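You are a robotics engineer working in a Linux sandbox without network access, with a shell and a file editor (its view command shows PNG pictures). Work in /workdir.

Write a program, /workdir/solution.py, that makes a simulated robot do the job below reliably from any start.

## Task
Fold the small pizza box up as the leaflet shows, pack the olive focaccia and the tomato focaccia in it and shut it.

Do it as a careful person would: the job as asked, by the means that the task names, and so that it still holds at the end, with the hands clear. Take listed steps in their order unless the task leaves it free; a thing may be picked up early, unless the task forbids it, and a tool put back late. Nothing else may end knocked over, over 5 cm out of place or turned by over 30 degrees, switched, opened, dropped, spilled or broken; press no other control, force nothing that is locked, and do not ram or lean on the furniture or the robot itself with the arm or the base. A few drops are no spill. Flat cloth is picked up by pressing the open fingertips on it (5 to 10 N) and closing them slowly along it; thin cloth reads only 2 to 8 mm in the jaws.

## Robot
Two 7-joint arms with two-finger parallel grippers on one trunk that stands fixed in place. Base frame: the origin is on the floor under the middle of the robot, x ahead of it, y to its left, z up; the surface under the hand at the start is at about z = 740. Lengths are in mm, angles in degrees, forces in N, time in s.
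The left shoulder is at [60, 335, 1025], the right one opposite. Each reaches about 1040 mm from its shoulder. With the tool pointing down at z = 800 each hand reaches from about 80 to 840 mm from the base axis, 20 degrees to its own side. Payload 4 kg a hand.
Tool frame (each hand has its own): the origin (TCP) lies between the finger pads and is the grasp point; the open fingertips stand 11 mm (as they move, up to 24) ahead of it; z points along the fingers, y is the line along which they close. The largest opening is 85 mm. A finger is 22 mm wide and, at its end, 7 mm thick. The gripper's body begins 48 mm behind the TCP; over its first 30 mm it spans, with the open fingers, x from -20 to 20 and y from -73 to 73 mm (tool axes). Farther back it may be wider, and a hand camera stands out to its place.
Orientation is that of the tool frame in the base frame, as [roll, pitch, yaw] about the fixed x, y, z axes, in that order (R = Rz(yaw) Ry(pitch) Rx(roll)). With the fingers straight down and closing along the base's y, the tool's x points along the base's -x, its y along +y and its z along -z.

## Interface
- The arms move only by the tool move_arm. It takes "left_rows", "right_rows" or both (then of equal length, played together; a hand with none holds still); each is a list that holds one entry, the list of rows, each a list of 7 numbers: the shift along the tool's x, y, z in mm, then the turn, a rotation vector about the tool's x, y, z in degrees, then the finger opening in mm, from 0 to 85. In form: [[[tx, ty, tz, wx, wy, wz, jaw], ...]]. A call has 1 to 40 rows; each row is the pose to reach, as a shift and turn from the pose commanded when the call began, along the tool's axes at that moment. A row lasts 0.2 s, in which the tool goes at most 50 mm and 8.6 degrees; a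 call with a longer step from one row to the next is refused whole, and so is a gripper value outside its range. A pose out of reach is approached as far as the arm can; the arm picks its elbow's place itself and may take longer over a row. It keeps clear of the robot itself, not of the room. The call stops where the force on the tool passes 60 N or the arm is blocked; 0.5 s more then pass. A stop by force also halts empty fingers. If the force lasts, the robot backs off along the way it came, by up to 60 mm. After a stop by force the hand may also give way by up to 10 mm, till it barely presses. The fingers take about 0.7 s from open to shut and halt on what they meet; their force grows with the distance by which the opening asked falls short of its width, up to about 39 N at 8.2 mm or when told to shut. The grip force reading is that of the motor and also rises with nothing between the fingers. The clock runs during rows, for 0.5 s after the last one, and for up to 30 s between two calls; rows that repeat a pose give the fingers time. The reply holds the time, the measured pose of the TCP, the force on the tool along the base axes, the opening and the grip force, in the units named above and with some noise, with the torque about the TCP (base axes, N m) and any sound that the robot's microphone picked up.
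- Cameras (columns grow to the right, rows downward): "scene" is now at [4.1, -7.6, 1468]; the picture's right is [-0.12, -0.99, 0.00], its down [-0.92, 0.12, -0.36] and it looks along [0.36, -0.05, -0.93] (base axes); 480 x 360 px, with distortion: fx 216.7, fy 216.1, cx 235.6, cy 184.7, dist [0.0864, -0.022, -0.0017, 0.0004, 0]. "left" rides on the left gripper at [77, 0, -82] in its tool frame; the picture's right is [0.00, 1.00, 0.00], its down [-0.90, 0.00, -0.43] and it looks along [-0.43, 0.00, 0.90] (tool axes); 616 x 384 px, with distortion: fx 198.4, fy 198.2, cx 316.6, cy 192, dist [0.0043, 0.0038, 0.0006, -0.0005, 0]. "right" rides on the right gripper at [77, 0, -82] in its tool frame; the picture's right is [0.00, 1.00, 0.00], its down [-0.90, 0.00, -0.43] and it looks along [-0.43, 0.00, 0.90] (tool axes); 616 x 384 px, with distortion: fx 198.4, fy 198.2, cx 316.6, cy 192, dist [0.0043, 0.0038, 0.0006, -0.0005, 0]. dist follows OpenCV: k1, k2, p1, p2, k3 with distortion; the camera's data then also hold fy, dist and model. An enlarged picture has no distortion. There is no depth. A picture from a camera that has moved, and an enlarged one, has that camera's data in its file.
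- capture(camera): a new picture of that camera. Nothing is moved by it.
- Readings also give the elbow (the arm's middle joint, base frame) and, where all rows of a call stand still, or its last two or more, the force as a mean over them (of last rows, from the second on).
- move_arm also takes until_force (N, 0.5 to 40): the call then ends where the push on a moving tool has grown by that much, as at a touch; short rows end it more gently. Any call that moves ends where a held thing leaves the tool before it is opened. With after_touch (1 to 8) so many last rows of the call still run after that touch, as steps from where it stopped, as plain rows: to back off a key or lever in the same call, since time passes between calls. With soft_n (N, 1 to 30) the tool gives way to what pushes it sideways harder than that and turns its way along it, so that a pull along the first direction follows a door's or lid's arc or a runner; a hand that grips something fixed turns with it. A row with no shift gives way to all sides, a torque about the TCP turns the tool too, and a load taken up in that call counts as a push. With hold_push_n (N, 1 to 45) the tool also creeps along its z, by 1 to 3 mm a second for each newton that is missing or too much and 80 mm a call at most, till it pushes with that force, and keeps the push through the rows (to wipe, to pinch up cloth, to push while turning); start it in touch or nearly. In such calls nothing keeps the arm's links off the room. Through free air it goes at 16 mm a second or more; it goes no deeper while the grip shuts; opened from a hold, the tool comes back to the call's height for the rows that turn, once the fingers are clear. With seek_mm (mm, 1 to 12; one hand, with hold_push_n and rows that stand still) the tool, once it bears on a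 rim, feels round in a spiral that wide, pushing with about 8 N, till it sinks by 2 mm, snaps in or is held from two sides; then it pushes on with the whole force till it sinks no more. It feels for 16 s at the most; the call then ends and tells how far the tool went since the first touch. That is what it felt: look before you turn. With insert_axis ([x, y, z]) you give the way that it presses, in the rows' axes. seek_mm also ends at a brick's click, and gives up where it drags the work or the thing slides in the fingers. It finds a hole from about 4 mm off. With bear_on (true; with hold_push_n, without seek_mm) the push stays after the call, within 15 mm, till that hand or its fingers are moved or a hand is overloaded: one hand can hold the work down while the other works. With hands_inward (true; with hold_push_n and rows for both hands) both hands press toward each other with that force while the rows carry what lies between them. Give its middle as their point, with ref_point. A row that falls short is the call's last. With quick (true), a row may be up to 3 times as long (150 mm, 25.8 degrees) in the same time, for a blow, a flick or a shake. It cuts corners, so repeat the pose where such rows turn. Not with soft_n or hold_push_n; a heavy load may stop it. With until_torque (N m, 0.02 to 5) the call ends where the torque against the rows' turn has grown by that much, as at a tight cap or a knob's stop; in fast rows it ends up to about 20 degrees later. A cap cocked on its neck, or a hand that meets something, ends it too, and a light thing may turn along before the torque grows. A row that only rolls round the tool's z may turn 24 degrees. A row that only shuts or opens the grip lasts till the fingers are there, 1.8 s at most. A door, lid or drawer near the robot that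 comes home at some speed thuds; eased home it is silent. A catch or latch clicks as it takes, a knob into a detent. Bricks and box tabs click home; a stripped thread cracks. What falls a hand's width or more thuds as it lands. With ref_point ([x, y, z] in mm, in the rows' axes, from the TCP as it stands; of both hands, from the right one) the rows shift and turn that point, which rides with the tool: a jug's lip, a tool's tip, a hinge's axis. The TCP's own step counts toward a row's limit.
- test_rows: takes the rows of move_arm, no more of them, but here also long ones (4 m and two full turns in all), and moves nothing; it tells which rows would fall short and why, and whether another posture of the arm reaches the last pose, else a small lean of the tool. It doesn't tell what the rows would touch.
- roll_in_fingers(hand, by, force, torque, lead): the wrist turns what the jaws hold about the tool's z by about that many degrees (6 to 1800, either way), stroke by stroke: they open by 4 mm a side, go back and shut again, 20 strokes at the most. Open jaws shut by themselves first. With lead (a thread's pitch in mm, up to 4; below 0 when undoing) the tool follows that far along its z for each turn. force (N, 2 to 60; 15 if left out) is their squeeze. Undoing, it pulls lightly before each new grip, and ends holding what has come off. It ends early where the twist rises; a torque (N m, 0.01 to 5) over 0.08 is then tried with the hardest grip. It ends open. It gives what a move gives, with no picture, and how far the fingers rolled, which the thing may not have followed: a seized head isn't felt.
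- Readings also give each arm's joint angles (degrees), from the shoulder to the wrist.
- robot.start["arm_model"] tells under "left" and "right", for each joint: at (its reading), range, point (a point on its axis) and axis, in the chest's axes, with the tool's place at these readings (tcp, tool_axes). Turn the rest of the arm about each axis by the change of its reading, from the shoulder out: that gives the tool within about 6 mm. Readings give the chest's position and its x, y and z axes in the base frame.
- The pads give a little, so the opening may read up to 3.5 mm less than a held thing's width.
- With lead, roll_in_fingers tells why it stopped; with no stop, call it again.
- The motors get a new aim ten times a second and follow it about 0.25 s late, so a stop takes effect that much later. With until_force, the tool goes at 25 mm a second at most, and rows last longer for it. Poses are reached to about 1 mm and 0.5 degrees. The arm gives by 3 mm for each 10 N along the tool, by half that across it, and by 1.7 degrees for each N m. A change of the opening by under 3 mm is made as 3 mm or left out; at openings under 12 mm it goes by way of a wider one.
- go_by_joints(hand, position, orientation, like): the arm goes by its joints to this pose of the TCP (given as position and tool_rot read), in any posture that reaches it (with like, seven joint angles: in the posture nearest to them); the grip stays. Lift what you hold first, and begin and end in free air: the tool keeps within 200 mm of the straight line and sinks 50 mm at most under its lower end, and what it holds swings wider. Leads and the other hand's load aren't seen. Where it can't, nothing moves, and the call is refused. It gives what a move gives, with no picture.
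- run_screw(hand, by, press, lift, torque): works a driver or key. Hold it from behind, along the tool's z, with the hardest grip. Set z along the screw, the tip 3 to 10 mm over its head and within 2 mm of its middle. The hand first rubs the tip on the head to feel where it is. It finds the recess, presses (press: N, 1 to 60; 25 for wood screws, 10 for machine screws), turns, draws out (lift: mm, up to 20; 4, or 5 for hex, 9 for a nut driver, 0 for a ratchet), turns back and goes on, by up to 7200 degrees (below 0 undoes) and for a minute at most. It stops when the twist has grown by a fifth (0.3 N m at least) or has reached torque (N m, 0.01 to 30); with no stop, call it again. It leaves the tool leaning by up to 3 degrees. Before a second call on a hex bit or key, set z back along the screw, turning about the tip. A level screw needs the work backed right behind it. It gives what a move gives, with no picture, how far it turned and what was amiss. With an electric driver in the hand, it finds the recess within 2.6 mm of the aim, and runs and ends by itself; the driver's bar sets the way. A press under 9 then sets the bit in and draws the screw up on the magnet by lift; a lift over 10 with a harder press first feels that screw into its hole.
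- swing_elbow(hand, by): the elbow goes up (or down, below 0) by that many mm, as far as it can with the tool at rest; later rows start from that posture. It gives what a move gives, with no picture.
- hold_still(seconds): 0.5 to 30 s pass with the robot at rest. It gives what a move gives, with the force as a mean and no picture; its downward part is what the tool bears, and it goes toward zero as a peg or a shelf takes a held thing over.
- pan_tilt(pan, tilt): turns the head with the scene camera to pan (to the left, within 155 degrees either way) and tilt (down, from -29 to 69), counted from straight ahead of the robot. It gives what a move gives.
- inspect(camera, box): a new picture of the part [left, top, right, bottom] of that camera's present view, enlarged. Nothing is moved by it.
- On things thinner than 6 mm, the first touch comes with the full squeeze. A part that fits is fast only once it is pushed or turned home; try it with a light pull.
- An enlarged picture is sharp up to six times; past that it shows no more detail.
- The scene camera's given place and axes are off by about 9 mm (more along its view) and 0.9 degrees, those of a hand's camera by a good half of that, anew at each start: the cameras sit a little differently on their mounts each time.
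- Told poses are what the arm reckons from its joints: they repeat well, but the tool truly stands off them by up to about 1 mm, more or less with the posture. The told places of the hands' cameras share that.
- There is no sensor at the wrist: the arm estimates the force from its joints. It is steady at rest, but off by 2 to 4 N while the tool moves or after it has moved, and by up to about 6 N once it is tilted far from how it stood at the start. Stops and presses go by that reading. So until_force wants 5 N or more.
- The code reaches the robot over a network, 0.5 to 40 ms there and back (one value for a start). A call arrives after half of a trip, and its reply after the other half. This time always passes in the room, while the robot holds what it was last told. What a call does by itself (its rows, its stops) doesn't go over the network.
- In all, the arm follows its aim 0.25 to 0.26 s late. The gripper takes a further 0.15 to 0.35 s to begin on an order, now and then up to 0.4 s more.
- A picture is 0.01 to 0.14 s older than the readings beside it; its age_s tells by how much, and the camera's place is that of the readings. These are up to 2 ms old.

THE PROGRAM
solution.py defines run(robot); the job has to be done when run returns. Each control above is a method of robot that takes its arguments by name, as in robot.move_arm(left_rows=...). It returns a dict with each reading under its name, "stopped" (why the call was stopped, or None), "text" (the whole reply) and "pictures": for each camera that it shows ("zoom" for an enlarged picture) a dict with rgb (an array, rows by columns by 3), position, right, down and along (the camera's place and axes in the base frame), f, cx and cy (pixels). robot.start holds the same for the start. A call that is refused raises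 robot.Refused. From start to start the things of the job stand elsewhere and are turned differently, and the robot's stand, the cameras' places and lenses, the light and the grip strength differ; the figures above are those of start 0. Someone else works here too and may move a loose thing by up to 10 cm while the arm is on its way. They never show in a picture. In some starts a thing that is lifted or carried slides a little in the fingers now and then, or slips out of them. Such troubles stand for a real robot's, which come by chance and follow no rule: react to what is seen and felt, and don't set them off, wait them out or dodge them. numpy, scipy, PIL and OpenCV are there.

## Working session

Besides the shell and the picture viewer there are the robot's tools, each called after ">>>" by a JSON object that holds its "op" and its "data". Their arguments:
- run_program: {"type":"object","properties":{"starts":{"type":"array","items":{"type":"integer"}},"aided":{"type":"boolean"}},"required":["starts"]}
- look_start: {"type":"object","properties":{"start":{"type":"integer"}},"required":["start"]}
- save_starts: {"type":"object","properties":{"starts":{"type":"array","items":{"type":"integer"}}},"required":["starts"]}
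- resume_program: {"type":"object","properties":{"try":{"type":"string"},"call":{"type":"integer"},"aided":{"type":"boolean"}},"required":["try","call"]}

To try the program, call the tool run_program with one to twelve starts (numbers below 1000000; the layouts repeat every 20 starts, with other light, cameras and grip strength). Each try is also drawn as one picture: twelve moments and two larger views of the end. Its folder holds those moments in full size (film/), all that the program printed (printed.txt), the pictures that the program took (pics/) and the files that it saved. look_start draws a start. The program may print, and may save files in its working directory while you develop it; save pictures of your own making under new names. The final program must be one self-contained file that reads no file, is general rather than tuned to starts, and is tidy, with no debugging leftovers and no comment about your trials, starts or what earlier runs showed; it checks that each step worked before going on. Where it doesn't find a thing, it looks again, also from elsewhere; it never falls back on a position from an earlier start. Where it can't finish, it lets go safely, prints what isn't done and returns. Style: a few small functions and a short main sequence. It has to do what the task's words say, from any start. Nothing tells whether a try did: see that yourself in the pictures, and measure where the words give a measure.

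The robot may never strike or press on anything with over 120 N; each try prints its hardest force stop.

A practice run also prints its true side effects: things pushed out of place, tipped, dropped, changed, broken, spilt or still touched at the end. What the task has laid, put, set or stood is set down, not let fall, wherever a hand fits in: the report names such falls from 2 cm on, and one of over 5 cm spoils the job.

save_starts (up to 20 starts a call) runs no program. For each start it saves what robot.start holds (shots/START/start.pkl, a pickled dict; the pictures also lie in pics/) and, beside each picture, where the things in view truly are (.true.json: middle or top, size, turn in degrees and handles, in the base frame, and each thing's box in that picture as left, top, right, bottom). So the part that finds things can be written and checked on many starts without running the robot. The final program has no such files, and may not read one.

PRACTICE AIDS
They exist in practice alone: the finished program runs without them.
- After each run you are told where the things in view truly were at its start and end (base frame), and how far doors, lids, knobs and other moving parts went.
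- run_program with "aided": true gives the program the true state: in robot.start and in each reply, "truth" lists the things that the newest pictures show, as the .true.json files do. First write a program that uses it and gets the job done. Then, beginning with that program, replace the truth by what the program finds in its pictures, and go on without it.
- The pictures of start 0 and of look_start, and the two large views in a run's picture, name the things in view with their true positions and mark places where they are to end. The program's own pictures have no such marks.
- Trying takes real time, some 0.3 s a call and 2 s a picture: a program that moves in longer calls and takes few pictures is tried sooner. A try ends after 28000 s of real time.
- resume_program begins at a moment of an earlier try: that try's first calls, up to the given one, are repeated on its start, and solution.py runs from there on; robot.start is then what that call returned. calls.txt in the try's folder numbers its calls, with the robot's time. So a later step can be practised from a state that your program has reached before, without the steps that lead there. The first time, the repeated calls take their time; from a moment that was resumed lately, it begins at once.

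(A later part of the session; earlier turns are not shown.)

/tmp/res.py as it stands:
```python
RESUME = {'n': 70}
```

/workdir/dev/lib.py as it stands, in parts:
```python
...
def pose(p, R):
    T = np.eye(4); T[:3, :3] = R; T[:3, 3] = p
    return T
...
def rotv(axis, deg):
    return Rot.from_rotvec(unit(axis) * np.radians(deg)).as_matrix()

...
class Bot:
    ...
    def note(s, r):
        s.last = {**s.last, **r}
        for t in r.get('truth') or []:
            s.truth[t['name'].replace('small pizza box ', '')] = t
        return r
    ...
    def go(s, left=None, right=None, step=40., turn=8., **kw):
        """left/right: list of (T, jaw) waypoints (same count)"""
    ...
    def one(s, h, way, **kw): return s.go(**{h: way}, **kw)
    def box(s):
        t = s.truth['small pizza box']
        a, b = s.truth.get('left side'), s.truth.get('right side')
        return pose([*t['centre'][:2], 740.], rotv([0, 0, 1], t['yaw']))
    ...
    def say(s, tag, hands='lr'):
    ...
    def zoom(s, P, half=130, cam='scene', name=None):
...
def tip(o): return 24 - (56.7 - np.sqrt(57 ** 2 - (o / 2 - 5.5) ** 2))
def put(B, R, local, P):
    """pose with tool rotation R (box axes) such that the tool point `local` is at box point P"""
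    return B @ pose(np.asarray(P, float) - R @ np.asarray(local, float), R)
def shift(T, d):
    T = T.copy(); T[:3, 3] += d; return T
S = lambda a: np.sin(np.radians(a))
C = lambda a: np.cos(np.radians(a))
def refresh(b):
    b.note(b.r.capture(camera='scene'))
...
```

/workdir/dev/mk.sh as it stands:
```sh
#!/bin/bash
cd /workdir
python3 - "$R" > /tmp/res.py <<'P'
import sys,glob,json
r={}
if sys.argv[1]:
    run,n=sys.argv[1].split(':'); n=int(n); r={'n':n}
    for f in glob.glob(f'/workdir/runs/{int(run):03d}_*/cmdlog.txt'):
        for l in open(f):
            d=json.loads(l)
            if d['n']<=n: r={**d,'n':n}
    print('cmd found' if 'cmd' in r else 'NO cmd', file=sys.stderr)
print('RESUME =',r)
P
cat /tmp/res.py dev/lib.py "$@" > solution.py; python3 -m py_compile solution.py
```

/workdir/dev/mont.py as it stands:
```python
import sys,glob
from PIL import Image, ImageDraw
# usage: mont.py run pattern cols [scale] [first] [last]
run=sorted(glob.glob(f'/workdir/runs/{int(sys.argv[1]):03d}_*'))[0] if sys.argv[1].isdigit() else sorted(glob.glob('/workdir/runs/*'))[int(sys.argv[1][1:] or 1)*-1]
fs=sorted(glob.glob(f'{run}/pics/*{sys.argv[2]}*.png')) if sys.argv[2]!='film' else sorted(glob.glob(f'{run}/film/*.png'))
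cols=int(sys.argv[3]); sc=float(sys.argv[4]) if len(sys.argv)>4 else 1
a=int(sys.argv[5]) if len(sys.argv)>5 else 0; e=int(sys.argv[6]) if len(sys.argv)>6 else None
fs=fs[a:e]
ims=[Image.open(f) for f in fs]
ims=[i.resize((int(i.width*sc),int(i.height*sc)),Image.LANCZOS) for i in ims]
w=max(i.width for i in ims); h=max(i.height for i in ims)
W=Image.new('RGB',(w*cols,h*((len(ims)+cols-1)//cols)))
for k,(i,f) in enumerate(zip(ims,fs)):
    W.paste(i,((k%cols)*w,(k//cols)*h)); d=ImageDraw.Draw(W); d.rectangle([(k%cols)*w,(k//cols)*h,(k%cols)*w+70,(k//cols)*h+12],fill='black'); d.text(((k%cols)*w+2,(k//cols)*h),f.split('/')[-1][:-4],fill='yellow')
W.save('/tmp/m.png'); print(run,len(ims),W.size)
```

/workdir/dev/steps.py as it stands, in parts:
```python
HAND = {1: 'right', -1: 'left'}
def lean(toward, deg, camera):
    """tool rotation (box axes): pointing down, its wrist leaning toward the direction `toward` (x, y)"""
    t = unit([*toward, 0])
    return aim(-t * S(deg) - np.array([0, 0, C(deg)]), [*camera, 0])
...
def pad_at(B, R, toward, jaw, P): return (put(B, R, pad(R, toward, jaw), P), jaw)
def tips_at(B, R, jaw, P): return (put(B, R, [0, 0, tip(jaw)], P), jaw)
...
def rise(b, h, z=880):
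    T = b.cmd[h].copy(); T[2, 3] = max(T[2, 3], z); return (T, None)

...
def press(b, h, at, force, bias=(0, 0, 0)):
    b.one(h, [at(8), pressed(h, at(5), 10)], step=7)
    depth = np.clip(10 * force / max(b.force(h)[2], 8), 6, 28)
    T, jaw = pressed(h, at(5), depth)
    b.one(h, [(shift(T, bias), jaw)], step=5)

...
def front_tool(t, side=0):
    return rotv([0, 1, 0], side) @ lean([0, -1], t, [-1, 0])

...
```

>>> {"op": "resume_program", "data": {"try": "033_start8", "call": 70, "aided": true}}

```text
start 8: the program ran to its end; ended at 200 s after 30 calls; force stops 0; side effects: none; picture: runs/034_start8/film.png
truly, at the start (base frame, mm): small pizza box middle [515.0, 166.0, 741.0], turned -92.0 degrees; olive focaccia middle [566.0, -148.0, 758.0], turned 90.0 degrees; small pizza box inside top [517.0, 166.0, 743.0], turned -92.0 degrees; tomato focaccia middle [562.0, -64.0, 758.0], turned 94.0 degrees; focaccia board middle [564.0, -106.0, 744.0], turned 92.0 degrees; small pizza box left side middle [519.0, 280.0, 741.0], turned to 0.0 degrees (shut 90.0, open 0.0); small pizza box left front ear middle [412.0, 283.0, 741.0], turned to -0.0 degrees (shut 90.0, open 0.0); small pizza box front wall middle [409.0, 170.0, 741.0], turned to -0.0 degrees (shut 90.0, open 0.0); small pizza box wall top middle [381.0, 171.0, 741.0], turned to -0.0 degrees (shut 90.0, open 0.0); small pizza box left back ear middle [625.0, 276.0, 741.0], turned to 0.0 degrees (shut 90.0, open 0.0); small pizza box back wall middle [622.0, 162.0, 741.0], turned to -0.0 degrees (shut 90.0, open 0.0); small pizza box inner wall middle [354.0, 172.0, 741.0], turned to 0.0 degrees (shut 90.0, open 0.0); small pizza box right side middle [511.0, 52.0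, 741.0], turned to 0.0 degrees (shut 90.0, open 0.0); small pizza box right front ear middle [404.0, 56.0, 741.0], turned to -0.0 degrees (shut 90.0, open 0.0); small pizza box right back ear middle [617.0, 49.0, 741.0], turned to 0.0 degrees (shut 90.0, open 0.0); small yellow t-shirt middle [698.0, -411.0, 772.0], its own corners (two of the hem, then the upper outer ends) [[619.0, -415.0, 741.0], [691.0, -407.0, 741.0], [747.0, -509.0, 741.0], [643.0, -334.0, 741.0]], the middle of its top edge [782.0, -434.0, 745.0], 21% lying open
truly, at the end (base frame, mm): small pizza box middle [511.0, 167.0, 741.0], turned -92.0 degrees; olive focaccia middle [566.0, -148.0, 758.0], turned 90.0 degrees; small pizza box inside top [513.0, 167.0, 743.0], turned -92.0 degrees; tomato focaccia middle [562.0, -64.0, 758.0], turned 94.0 degrees; small pizza box right side middle [508.0, 78.0, 766.0], turned to 88.7 degrees (shut 90.0, open 0.0); small pizza box right front ear middle [431.0, 110.0, 767.0], turned to 89.6 degrees (shut 90.0, open 0.0); focaccia board middle [564.0, -106.0, 744.0], turned 92.0 degrees; small pizza box left side middle [514.0, 257.0, 766.0], turned to 88.7 degrees (shut 90.0, open 0.0); small pizza box wall top middle [433.0, 170.0, 791.0], turned to 80.8 degrees (shut 90.0, open 0.0); small pizza box right back ear middle [595.0, 102.0, 767.0], turned to 74.0 degrees (shut 90.0, open 0.0); small pizza box inner wall middle [436.0, 170.0, 767.0], turned to 98.3 degrees (shut 90.0, open 0.0); small pizza box front wall middle [429.0, 170.0, 766.0], turned to 89.5 degrees (shut 90.0, open 0.0); small pizza box left back ear middle [600.0, 228.0, 767.0], turned to 72.0 degrees (shut 90.0, open 0.0); small pizza box left front ear middle [435.0, 230.0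, 767.0], turned to 89.6 degrees (shut 90.0, open 0.0); small pizza box back wall middle [617.0, 164.0, 742.0], turned to 0.0 degrees (shut 90.0, open 0.0); pizza box leaflet middle [691.0, 597.0, 873.0], turned -81.0 degrees
truly, parts that move: small pizza box left side turns from 90 (shut) to 0 (open) degrees: 0 at the start, 0 to 90.2 on the way, 88.7 at the end; small pizza box left front ear turns from 90 (shut) to 0 (open) degrees: -0 at the start, -0 to 105.4 on the way, 89.6 at the end; small pizza box front wall turns from 90 (shut) to 0 (open) degrees: -0 at the start, -0 to 90.5 on the way, 89.5 at the end; small pizza box wall top turns from 90 (shut) to 0 (open) degrees: -0 at the start, -0 to 128.2 on the way, 80.8 at the end; small pizza box left back ear turns from 90 (shut) to 0 (open) degrees: 0 at the start, 0 to 72.1 on the way, 72 at the end; small pizza box back wall turns from 90 (shut) to 0 (open) degrees: -0 at the start, -0 to -0 on the way, 0 at the end; small pizza box inner wall turns from 90 (shut) to 0 (open) degrees: 0 at the start, 0 to 106.9 on the way, 98.3 at the end; small pizza box right side turns from 90 (shut) to 0 (open) degrees: 0 at the start, 0 to 90.2 on the way, 88.7 at the end
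   (left tool)
77[at corner] box=[514,167,741],-92,0 IW=10 LBE=72 LFE=73 LS=76 RBE=74 RFE=72 RS=76 WT=73 |r F=[-8,-2,2] e=[-5,0,0]
78[raise] FW=16 |r F=[-8,0,-1] e=[-5,0,-3]
79[raise] FW=40 |r F=[-9,0,1] e=[-6,0,-1]
80[raise] FW=64 LFE=81 LS=75 RFE=81 RS=74 WT=71 |r F=[-7,1,6] e=[-5,0,3]
81[raise] FW=88 IW=9 LFE=105 LS=76 RFE=106 RS=75 WT=57 |r F=[-4,0,4] e=[-2,1,3]
82[roll (-3,46,33,44) 45] FW=87 LFE=100 LS=77 RFE=100 RS=77 WT=56 |r F=[-3,0,4] e=[-2,0,2]
83[roll (-9,42,18,40) 40] FW=85 IW=12 LS=82 RS=82 WT=70 |r F=[-5,-2,10] e=[1,0,6]
   (left tool)
85[roll (-9,35,8,34) 34] FW=87 IW=18 LFE=89 LS=90 RFE=89 RS=90 WT=94 |r F=[1,-2,4] e=[2,-1,2]
86[roll (-7,28,0,30) 31] FW=88 IW=34 LFE=90 RFE=90 WT=98 |r F=[-1,-1,7] e=[2,0,4]
87[lock (22,-12,30) 32] FW=89 IW=56 |r F=[-2,0,2]
88[lock (22,-12,22) 27] IW=63 WT=96 |r F=[0,-1,2] e=[2,0,1]
89[lock (22,-12,16,10) 21] FW=90 IW=90 LS=89 RS=89 WT=77 |r F=[1,-1,4] e=[3,-1,1]
90[lock (22,-6,13,5) 12] IW=107 LS=88 RS=88 WT=73 |r F=[-2,0,3]
91[lock (22,0,9,0) 9] IW=106 WT=74 |r F=[-2,1,-2]
92[lock (22,5,9,0) 11] IW=105 |r F=[0,-1,-2]
93[lock (22,0,9,0) 10] IW=102 LS=89 RS=89 WT=78 |r F=[-2,-1,-4]
94[lock (12,0,9,0) 10]  |r F=[-6,-6,12] e=[-1,-1,9]
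96[locked] IW=98 WT=81
   (left tool)
100[end] box=[511,167,741],-92,0 |l F=[0,0,-1] |r F=[-1,0,1]
```

```bash
cd /workdir
ls runs/034_start8 runs/034_start8/pics; tail -7 runs/034_start8/calls.txt; python3 dev/mont.py 34 zoom 1; grep -c . runs/034_start8/cmdlog.txt
```

```text
runs/034_start8:
calls.txt
cmdlog.txt
film
film.png
pics
printed.txt
solution.py

runs/034_start8/pics:
097_scene.json
097_scene.png
128_scene.json
128_scene.png
129_zoom.json
129_zoom.png
94 192.8 s move_arm
95 194.9 s move_arm
96 196.9 s move_arm
97 198.0 s move_arm
98 200.1 s move_arm
99 200.2 s capture
100 200.2 s inspect
/workdir/runs/034_start8 1 (480, 358)
24
```

View /tmp/m.png

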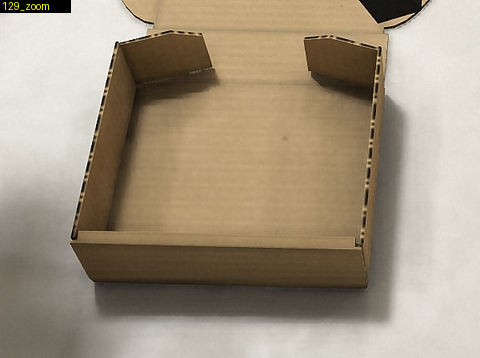

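```bash
cd /workdir; cat > dev/lid.py <<'E'

def frame(B, x, y, deg): return B @ pose([x, y, 0], rotv([0, 0, 1], deg))
def cam_in(F, d):
    """camera direction d (base frame) in the frame F, snapped to +-y"""
    return [0, np.sign(F[:2, 1] @ np.asarray(d, float))]

def fold_flat(b, F, h, o, w, top, cam_h, hold, reach=84):
    """F: origin on the hinge, x outward along the panel"""
    cam = cam_in(F, cam_h)
    def W(x, z, t=5): return pad_at(F, lean([1, 0], t, cam), [1, 0], 50, [x, 0, z])
    def arc(a, pre, dz): return W(w * C(a) - pre, w * S(a) + dz)
    def over(a): return W(.68 * w * C(a + 6), 1.5 + .68 * w * S(a + 6), np.interp(a, [90, 135], [8, 24]))
    b.go(**{h: [rise(b, h), W(w + 9, 120), W(w + 9, 25)], o: [rise(b, o), hold(120), hold(25)]})
    press(b, o, hold, 35, F[:3, 0] * 3)
    b.one(h, [W(w + 9, 6), W(w + 9, -3.5)], step=7)
    b.one(h, [W(w - 14, -3.5)], step=5)
    b.one(h, [arc(a, 14, -3.5) for a in range(4, 45, 4)])
    b.say('lifted')
    b.one(h, [W(w + 8, 20), W(w + 8, 2)], step=12)
    b.one(h, [W(w - 7, 2)] + [arc(a, 8, -12) for a in range(26, 67, 8)] + [over(a) for a in np.linspace(85, top, 6)], step=7)
    b.say('over', h[0])
    b.one(h, [W(-9, .65 * w, 22), W(27, .68 * w, 22), W(46, 75, 22)], step=14)
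    b.say('rest', '')

def move_tray(b, B, G):
    h = 'right'
    def W(B, z, jaw): return tips_at(B, front_tool(0), jaw, [0, -77.5, z])
    b.go(right=[rise(b, h), W(B, 130, 40), W(B, 25, 40)], left=[rise(b, 'left', 950)])
    b.one(h, [(W(B, 25, 9)[0], 0)] * 4)
    b.one(h, [(W(G, 26, 9)[0], 0)] * 2, step=20)
    b.say('moved', 'r')
    b.one(h, [(None, 40)] * 2); b.one(h, [W(G, 130, 40)])
E
cat > dev/m5.py <<'E'

def run(robot):
    b = Bot(robot)
    refresh(b)
    B = b.box()
    b.one('right', [tips_at(B, front_tool(0), 0, [0, -77.5, z]) for z in (150, 60)])
    b.one('right', [tips_at(B, front_tool(0), 0, [0, -77.5, 36])] * 3, step=5); b.say('seat', 'r'); print(b.last['text'][-330:])
    b.one('right', [tips_at(B, front_tool(0), 0, [0, -77.5, 80])]); b.say('seated', '')
    G = pose([400, 150, 740], rotv([0, 0, 1], -90))
    move_tray(b, b.box(), G)
    B = b.box()
    b.one('right', [tips_at(B, lean([1, 0], 5, [0, 1]), 50, [110, 200, 150])])
    b.one('left', [tips_at(B, lean([-1, 0], 22, [-1, 0]), 70, [-30, 200, 200])])
    refresh(b)
    for s in (1, -1):
        B = b.box()
        fold_flat(b, frame(B, s * 84.5, 222, 90 - 90 * s), HAND[s], HAND[-s], 40.8, 160, [1, 0], lambda z: tips_at(B, lean([-s, 0], 22, [-s, 0]), 70, [s * 0, 222, z]))
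    B = b.box()
    fold_flat(b, frame(B, 0, 284, 90), 'left', 'right', 40.5, 170, [0, 1], lambda z: tips_at(B, lean([0, -1], 25, [0, -1]) if 0 else lean([.5, -1], 25, [1, 0]), 50, [0, 195, z]))
    b.go(left=[rise(b, 'left', 950)], right=[rise(b, 'right', 950)])
    b.say('end')
E
R=34:98 dev/mk.sh dev/steps.py dev/lid.py dev/m5.py
```

```text
cmd found
```

>>> {"op": "resume_program", "data": {"try": "034_start8", "call": 98, "aided": true}}

```text
start 8: the program ran to its end; ended at 294 s after 43 calls; force stops 1, the hardest at 60 N; side effects: none; picture: runs/035_start8/film.png
truly, at the start (base frame, mm): small pizza box middle [515.0, 166.0, 741.0], turned -92.0 degrees; olive focaccia middle [566.0, -148.0, 758.0], turned 90.0 degrees; small pizza box inside top [517.0, 166.0, 743.0], turned -92.0 degrees; tomato focaccia middle [562.0, -64.0, 758.0], turned 94.0 degrees; focaccia board middle [564.0, -106.0, 744.0], turned 92.0 degrees; small pizza box left side middle [519.0, 280.0, 741.0], turned to 0.0 degrees (shut 90.0, open 0.0); small pizza box left front ear middle [412.0, 283.0, 741.0], turned to -0.0 degrees (shut 90.0, open 0.0); small pizza box front wall middle [409.0, 170.0, 741.0], turned to -0.0 degrees (shut 90.0, open 0.0); small pizza box wall top middle [381.0, 171.0, 741.0], turned to -0.0 degrees (shut 90.0, open 0.0); small pizza box left back ear middle [625.0, 276.0, 741.0], turned to 0.0 degrees (shut 90.0, open 0.0); small pizza box back wall middle [622.0, 162.0, 741.0], turned to -0.0 degrees (shut 90.0, open 0.0); small pizza box inner wall middle [354.0, 172.0, 741.0], turned to 0.0 degrees (shut 90.0, open 0.0); small pizza box right side middle [511.0, 52.0, 741.0], turned to 0.0 degrees (shut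 90.0, open 0.0); small pizza box right front ear middle [404.0, 56.0, 741.0], turned to -0.0 degrees (shut 90.0, open 0.0); small pizza box right back ear middle [617.0, 49.0, 741.0], turned to 0.0 degrees (shut 90.0, open 0.0); small yellow t-shirt middle [698.0, -411.0, 772.0], its own corners (two of the hem, then the upper outer ends) [[619.0, -415.0, 741.0], [691.0, -407.0, 741.0], [747.0, -509.0, 741.0], [643.0, -334.0, 741.0]], the middle of its top edge [782.0, -434.0, 745.0], 21% lying open
truly, at the end (base frame, mm): small pizza box middle [369.0, 151.0, 742.0], turned -91.0 degrees; olive focaccia middle [566.0, -148.0, 758.0], turned 90.0 degrees; small pizza box inside top [371.0, 151.0, 743.0], turned -91.0 degrees; tomato focaccia middle [562.0, -64.0, 758.0], turned 94.0 degrees; small pizza box lid flap middle [661.0, 145.0, 760.0], turned to 66.4 degrees (shut 90.0, open 0.0); small pizza box lid middle [577.0, 147.0, 741.0], turned to 0.1 degrees (shut 90.0, open 0.0); small pizza box left lid wing middle [582.0, 234.0, 760.0], turned to 80.9 degrees (shut 90.0, open 0.0); small pizza box right lid wing middle [578.0, 58.0, 760.0], turned to 77.9 degrees (shut 90.0, open 0.0); small pizza box back wall middle [476.0, 149.0, 742.0], turned to -0.2 degrees (shut 90.0, open 0.0); small pizza box left back ear middle [458.0, 212.0, 766.0], turned to 71.8 degrees (shut 90.0, open 0.0); small pizza box right back ear middle [454.0, 86.0, 766.0], turned to 73.8 degrees (shut 90.0, open 0.0); small pizza box left side middle [371.0, 241.0, 766.0], turned to 89.2 degrees (shut 90.0, open 0.0); small pizza box right side middle [367.0, 62.0, 766.0], turned to 89.2 degrees (shut 90.0, open 0.0); focaccia board middle [564.0, -106.0, 744.0], turned 92.0 degrees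; small pizza box wall top middle [291.0, 153.0, 791.0], turned to 89.8 degrees (shut 90.0, open 0.0); small pizza box inner wall middle [295.0, 153.0, 766.0], turned to 89.3 degrees (shut 90.0, open 0.0)
truly, parts that move: small pizza box left side turns from 90 (shut) to 0 (open) degrees: 0 at the start, 0 to 90.2 on the way, 89.2 at the end; small pizza box left front ear turns from 90 (shut) to 0 (open) degrees: -0 at the start, -0 to 105.4 on the way, 89.6 at the end; small pizza box front wall turns from 90 (shut) to 0 (open) degrees: -0 at the start, -0 to 90.5 on the way, 89.4 at the end; small pizza box wall top turns from 90 (shut) to 0 (open) degrees: -0 at the start, -0 to 97.7 on the way, 89.8 at the end; small pizza box left back ear turns from 90 (shut) to 0 (open) degrees: 0 at the start, 0 to 72.1 on the way, 71.8 at the end; small pizza box back wall turns from 90 (shut) to 0 (open) degrees: -0 at the start, -0.4 to 0.1 on the way, -0.2 at the end; small pizza box inner wall turns from 90 (shut) to 0 (open) degrees: 0 at the start, 0 to 106.9 on the way, 89.3 at the end; small pizza box right side turns from 90 (shut) to 0 (open) degrees: 0 at the start, 0 to 90.2 on the way, 89.2 at the end
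101[seat] box=[512,168,741],-92,0 FW=90 IW=90 LBE=72 LFE=91 LS=89 RBE=74 RFE=91 RS=89 WT=89 |r F=[-4,-7,21] e=[2,0,15]
ight_grasp_force: 18.6
right_joint angles: [43.1, 57.3, -23.4, 61.6, 22.0, 64.8, 22.1]
right_elbow: [320.9, -92.9, 1253.9]
right joints allow a turn about the tool's z of: [230.0, -170.0]
chest position: [-0.4, -0.2, 1024.7]
chest axes: [[1.0, 0.0, 0.0004], [0.0, 1.0, 0.0003], [-0.0004, -0.0003, 1.0]]
head pan, tilt: [0.1, 58.0]
102[seated] box=[511,168,742],-92,0 FW=89 LFE=90 RFE=90
105[moved] box=[401,149,743],-90,0 FW=90 IW=91 WT=90 |r F=[-2,1,-1]
116[lifted] box=[401,149,742],-90,0 FW=89 IW=89 RLW=45 |l F=[-2,6,31] e=[4,1,20] |r F=[-4,-14,5] e=[1,-11,2]
118[over] RLW=155 |r F=[-4,-6,7] e=[1,-3,5]
119[rest] RLW=78
   (left tool)
126[lifted] box=[400,149,742],-90,0 LLW=44 |l F=[0,13,3] e=[1,11,3] |r F=[-7,-6,31] e=[5,1,27]
128[over] LLW=161 |l F=[-2,5,6] e=[1,2,3]
129[rest] LLW=81
   (left tool)
136[lifted] box=[398,147,742],-90,0 LF=49 |l F=[9,4,6] e=[7,3,6] |r F=[-11,-1,24] e=[-1,7,18]
   (left tool)
   stopped: stopped in row 10 (left hand): the force on the tool passed its limit at 60 N (the readings are from after the stop) (hand on the other arm); the commanded pose is now the measured one
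139[over] box=[372,151,742],-91,0 LF=91 |l F=[5,4,-2]
     TEXT ['stops so far: 1, the hardest at 60 N']
   SHORT ['left hand out of reach, approached as far as the arm can: row 2 (row 2: joint 4 at its end (1 is at the shoulder); short by 10.0 mm and 2.0 degrees)']
140[rest] box=[374,151,742],-91,0 LF=66
     TEXT ['left hand out of reach, approached as far as the arm can: row 2 (row 2: joint 4 at its end (1 is at the shoulder); short by 10.0 mm and 2.0 degrees)', 'stops so far: 1, the hardest at 60 N']
   SHORT ['left hand out of reach, approached as far as the arm can: row 2 (row 2: joint 4, 6 at its end (1 is at the shoulder); short by 23.0 mm and 1.0 degrees)']
141[end] box=[369,151,742],-91,0 |l F=[4,1,5] |r F=[-6,0,-5]
     TEXT ['left hand out of reach, approached as far as the arm can: row 2 (row 2: joint 4, 6 at its end (1 is at the shoulder); short by 23.0 mm and 1.0 degrees)', 'stops so far: 1, the hardest at 60 N']
```

```bash
cd /workdir; ls runs | tail -3
tail -16 runs/035_start8/calls.txt | tr '\n' ';'
```

```text
033_start8
034_start8
035_start8
126 254.5 s move_arm;127 256.8 s move_arm;128 260.7 s move_arm;129 263.0 s move_arm;130 264.1 s move_arm;131 268.0 s move_arm;132 270.2 s move_arm;133 272.1 s move_arm;134 273.6 s move_arm;135 275.6 s move_arm;136 278.3 s move_arm;137 280.3 s move_arm;138 286.2 s move_arm;139 289.9 s move_arm;140 291.3 s move_arm;141 294.1 s move_arm;
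```

View /workdir/runs/035_start8/film.png

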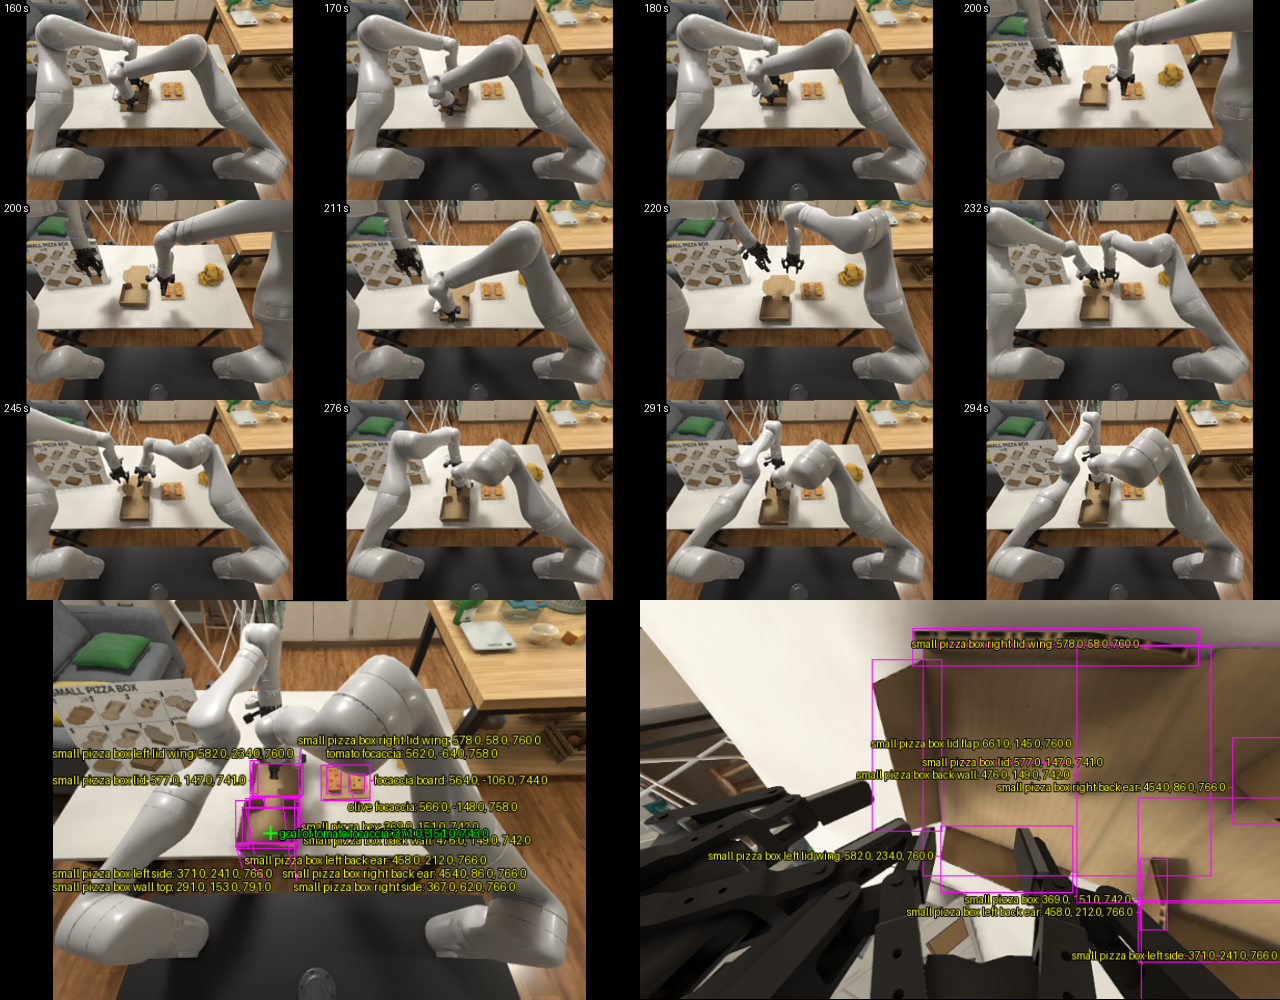

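```bash
cd /workdir
cat >> dev/lid.py <<'E'

def lid_point(beta, lam, l, d):
    a = beta + lam
    return np.array([82 + 49 * C(beta) + l * C(a) - d * S(a), 1.5 + 49 * S(beta) + l * S(a) + d * C(a)])
def flank(s, t, swing, pitch=0):
    return rotv([1, 0, 0], pitch) @ lean([s, 0], t, [s, 0]) @ rotv([0, 0, 1], -s * swing)
def rim_hold(B, z, swing=-40):
    return (put(B, flank(-1, 20, swing, 8), [-3.5, -55 / 2 - 6, tip(55)], [-91, -32, 51 + z - 3]), 55)
def wing_tip(B, beta, lam, t=45, swing=-15, fold=92, ahead=0, r=26):
    pre = np.interp(fold, [45, 92], [0, 4])
    y, z = lid_point(beta, lam, 110, r * S(fold) - 1.5 * C(fold))
    return (put(B, flank(1, t, swing), [-11, 16 + (7 if swing < 0 else 0), tip(32)], [84.5 + r * C(fold) + 1.5 * S(fold) - pre, y - ahead, z]), 32)
def out(w, d): return (shift(w[0], d), w[1])

def raise_back(b, B):
    X = B[:3, 0]
    first = wing_tip(B, 0, 0, 25, fold=45)
    b.go(left=[rise(b, 'left'), rim_hold(B, 100), rim_hold(B, 25)], right=[rise(b, 'right'), out(first, X * 25 + [0, 0, 100]), out(first, X * 25)])
    press(b, 'left', lambda z: rim_hold(B, z), 20)
    b.say('rim', 'l')
    b.one('right', [wing_tip(B, 0, 0, 25, fold=f) for f in (45, 60, 76, 92)], step=7)
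    b.say('on wing', 'r')
    for g in ((8, 16, 24, 32), (42, 52, 62), (72, 82, 92)):
        b.one('right', [wing_tip(B, a, min(a / 3, 8), min(25 + a, 45)) for a in g], step=15)
        b.say('back up', 'r')
    b.one('right', [wing_tip(B, a, 4) for a in (80, 65, 50)] + [wing_tip(B, 45, 2, fold=f) for f in (70, 45)] + [out(wing_tip(B, 45, 2, fold=45), X * 25)], step=20)
    b.say('back rest', 'r')

def wings_in(b, B, beta, lam):
    X = B[:3, 0]
    b.one('right', [out(wing_tip(B, beta, lam, fold=45), X * 25)])
    b.one('right', [wing_tip(B, beta, lam, fold=f) for f in (45, 60, 76, 92)], step=7)
    b.say('on wing', 'r')
    b.one('right', [wing_tip(B, a, 8) for a in np.linspace(beta + 8, 90, 5)] + [wing_tip(B, 90, 18, ahead=2)], step=15)
    b.say('upright', 'r')
    b.one('right', [wing_tip(B, 90, 20, swing=0, ahead=3), wing_tip(B, 90, 29, swing=40, ahead=3)], step=10)
    b.say('v block', 'r')
    T = b.cmd['left']; d = T[:3, 3] - rim_hold(B, 0)[0][:3, 3]
    b.one('left', [out(rim_hold(B, 0, a), d) for a in (-30, -20, -10, 0, 4)])
    b.say('guide')
    b.zoom((B @ [0, 40, 80, 1])[:3], 120)
    for g in ((33, 37), (41, 45), (50, 55), (60,)):
        b.one('right', [wing_tip(B, 90, a, swing=40, ahead=3) for a in g], step=5)
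        b.say('down')
    b.one('left', [out(rim_hold(B, 0, -20), d), out(rim_hold(B, 25, -30), -X * 10), out(rim_hold(B, 80, -30), -X * 60)])
    b.one('right', [wing_tip(B, 90, 68, swing=40, ahead=3)], step=5)
    b.say('left off', 'r')
    b.one('right', [out(wing_tip(B, 90, 68, swing=40), X * 12 + [0, 0, 4]), out(wing_tip(B, 90, 68, swing=40), X * 60 + [0, 0, 60])], step=10)
    b.say('right off', '')
    b.note(b.r.hold_still(seconds=3)); b.say('later', '')
E
cat > dev/m5.py <<'E'

def run(robot):
    b = Bot(robot)
    refresh(b)
    B = b.box()
    for s in (1, -1):
        B = b.box()
        fold_flat(b, frame(B, s * 84.5, 222, 90 - 90 * s), HAND[s], HAND[-s], 40.8, 100, [1, 0], lambda z: tips_at(B, lean([-s, 0], 22, [-s, 0]), 70, [s * 0, 222, z]))
    B = b.box()
    fold_flat(b, frame(B, 0, 284, 90), 'left', 'right', 40.5, 100, [0, 1], lambda z: tips_at(B, lean([.6, -1], 30, [1, 0]), 40, [10, 175, z]))
    raise_back(b, b.box())
    wings_in(b, b.box(), b.truth['back wall']['now'], b.truth['lid']['now'])
    b.zoom((B @ [0, 40, 50, 1])[:3], 120)
E
sed -i 's/W(27, .68 \* w, 22), W(46, 75, 22)\], step=14)/W(27, .68 * w, 12), W(36, 75, 0)], step=14)/; s/b.one(h, \[W(-9, .65 \* w, 22), /b.one(h, [W(0, .68 * w, 12), /' dev/lid.py
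sed -n 103,112p runs/035_start8/calls.txt | tr '\n' ';'; R=35:109 dev/mk.sh dev/steps.py dev/lid.py dev/m5.py
```

```text
103 206.8 s move_arm;104 208.8 s move_arm;105 210.7 s move_arm;106 212.1 s move_arm;107 213.9 s move_arm;108 216.8 s move_arm;109 219.7 s move_arm;110 219.7 s capture;111 221.6 s move_arm;112 223.9 s move_arm;cmd found
```

```bash
cd /workdir; ls; ls dev
```

```text
__pycache__
dev
pics
runs
shots
solution.py
start0
e1.py
e10.py
e11.py
e2.py
e3.py
e4.py
e5.py
e6.py
e7.py
e8.py
e9.py
lib.py
lid.py
m1.py
m2.py
m3.py
m4.py
m5.py
mk.sh
mont.py
p.sh
steps.py
vis.py
```

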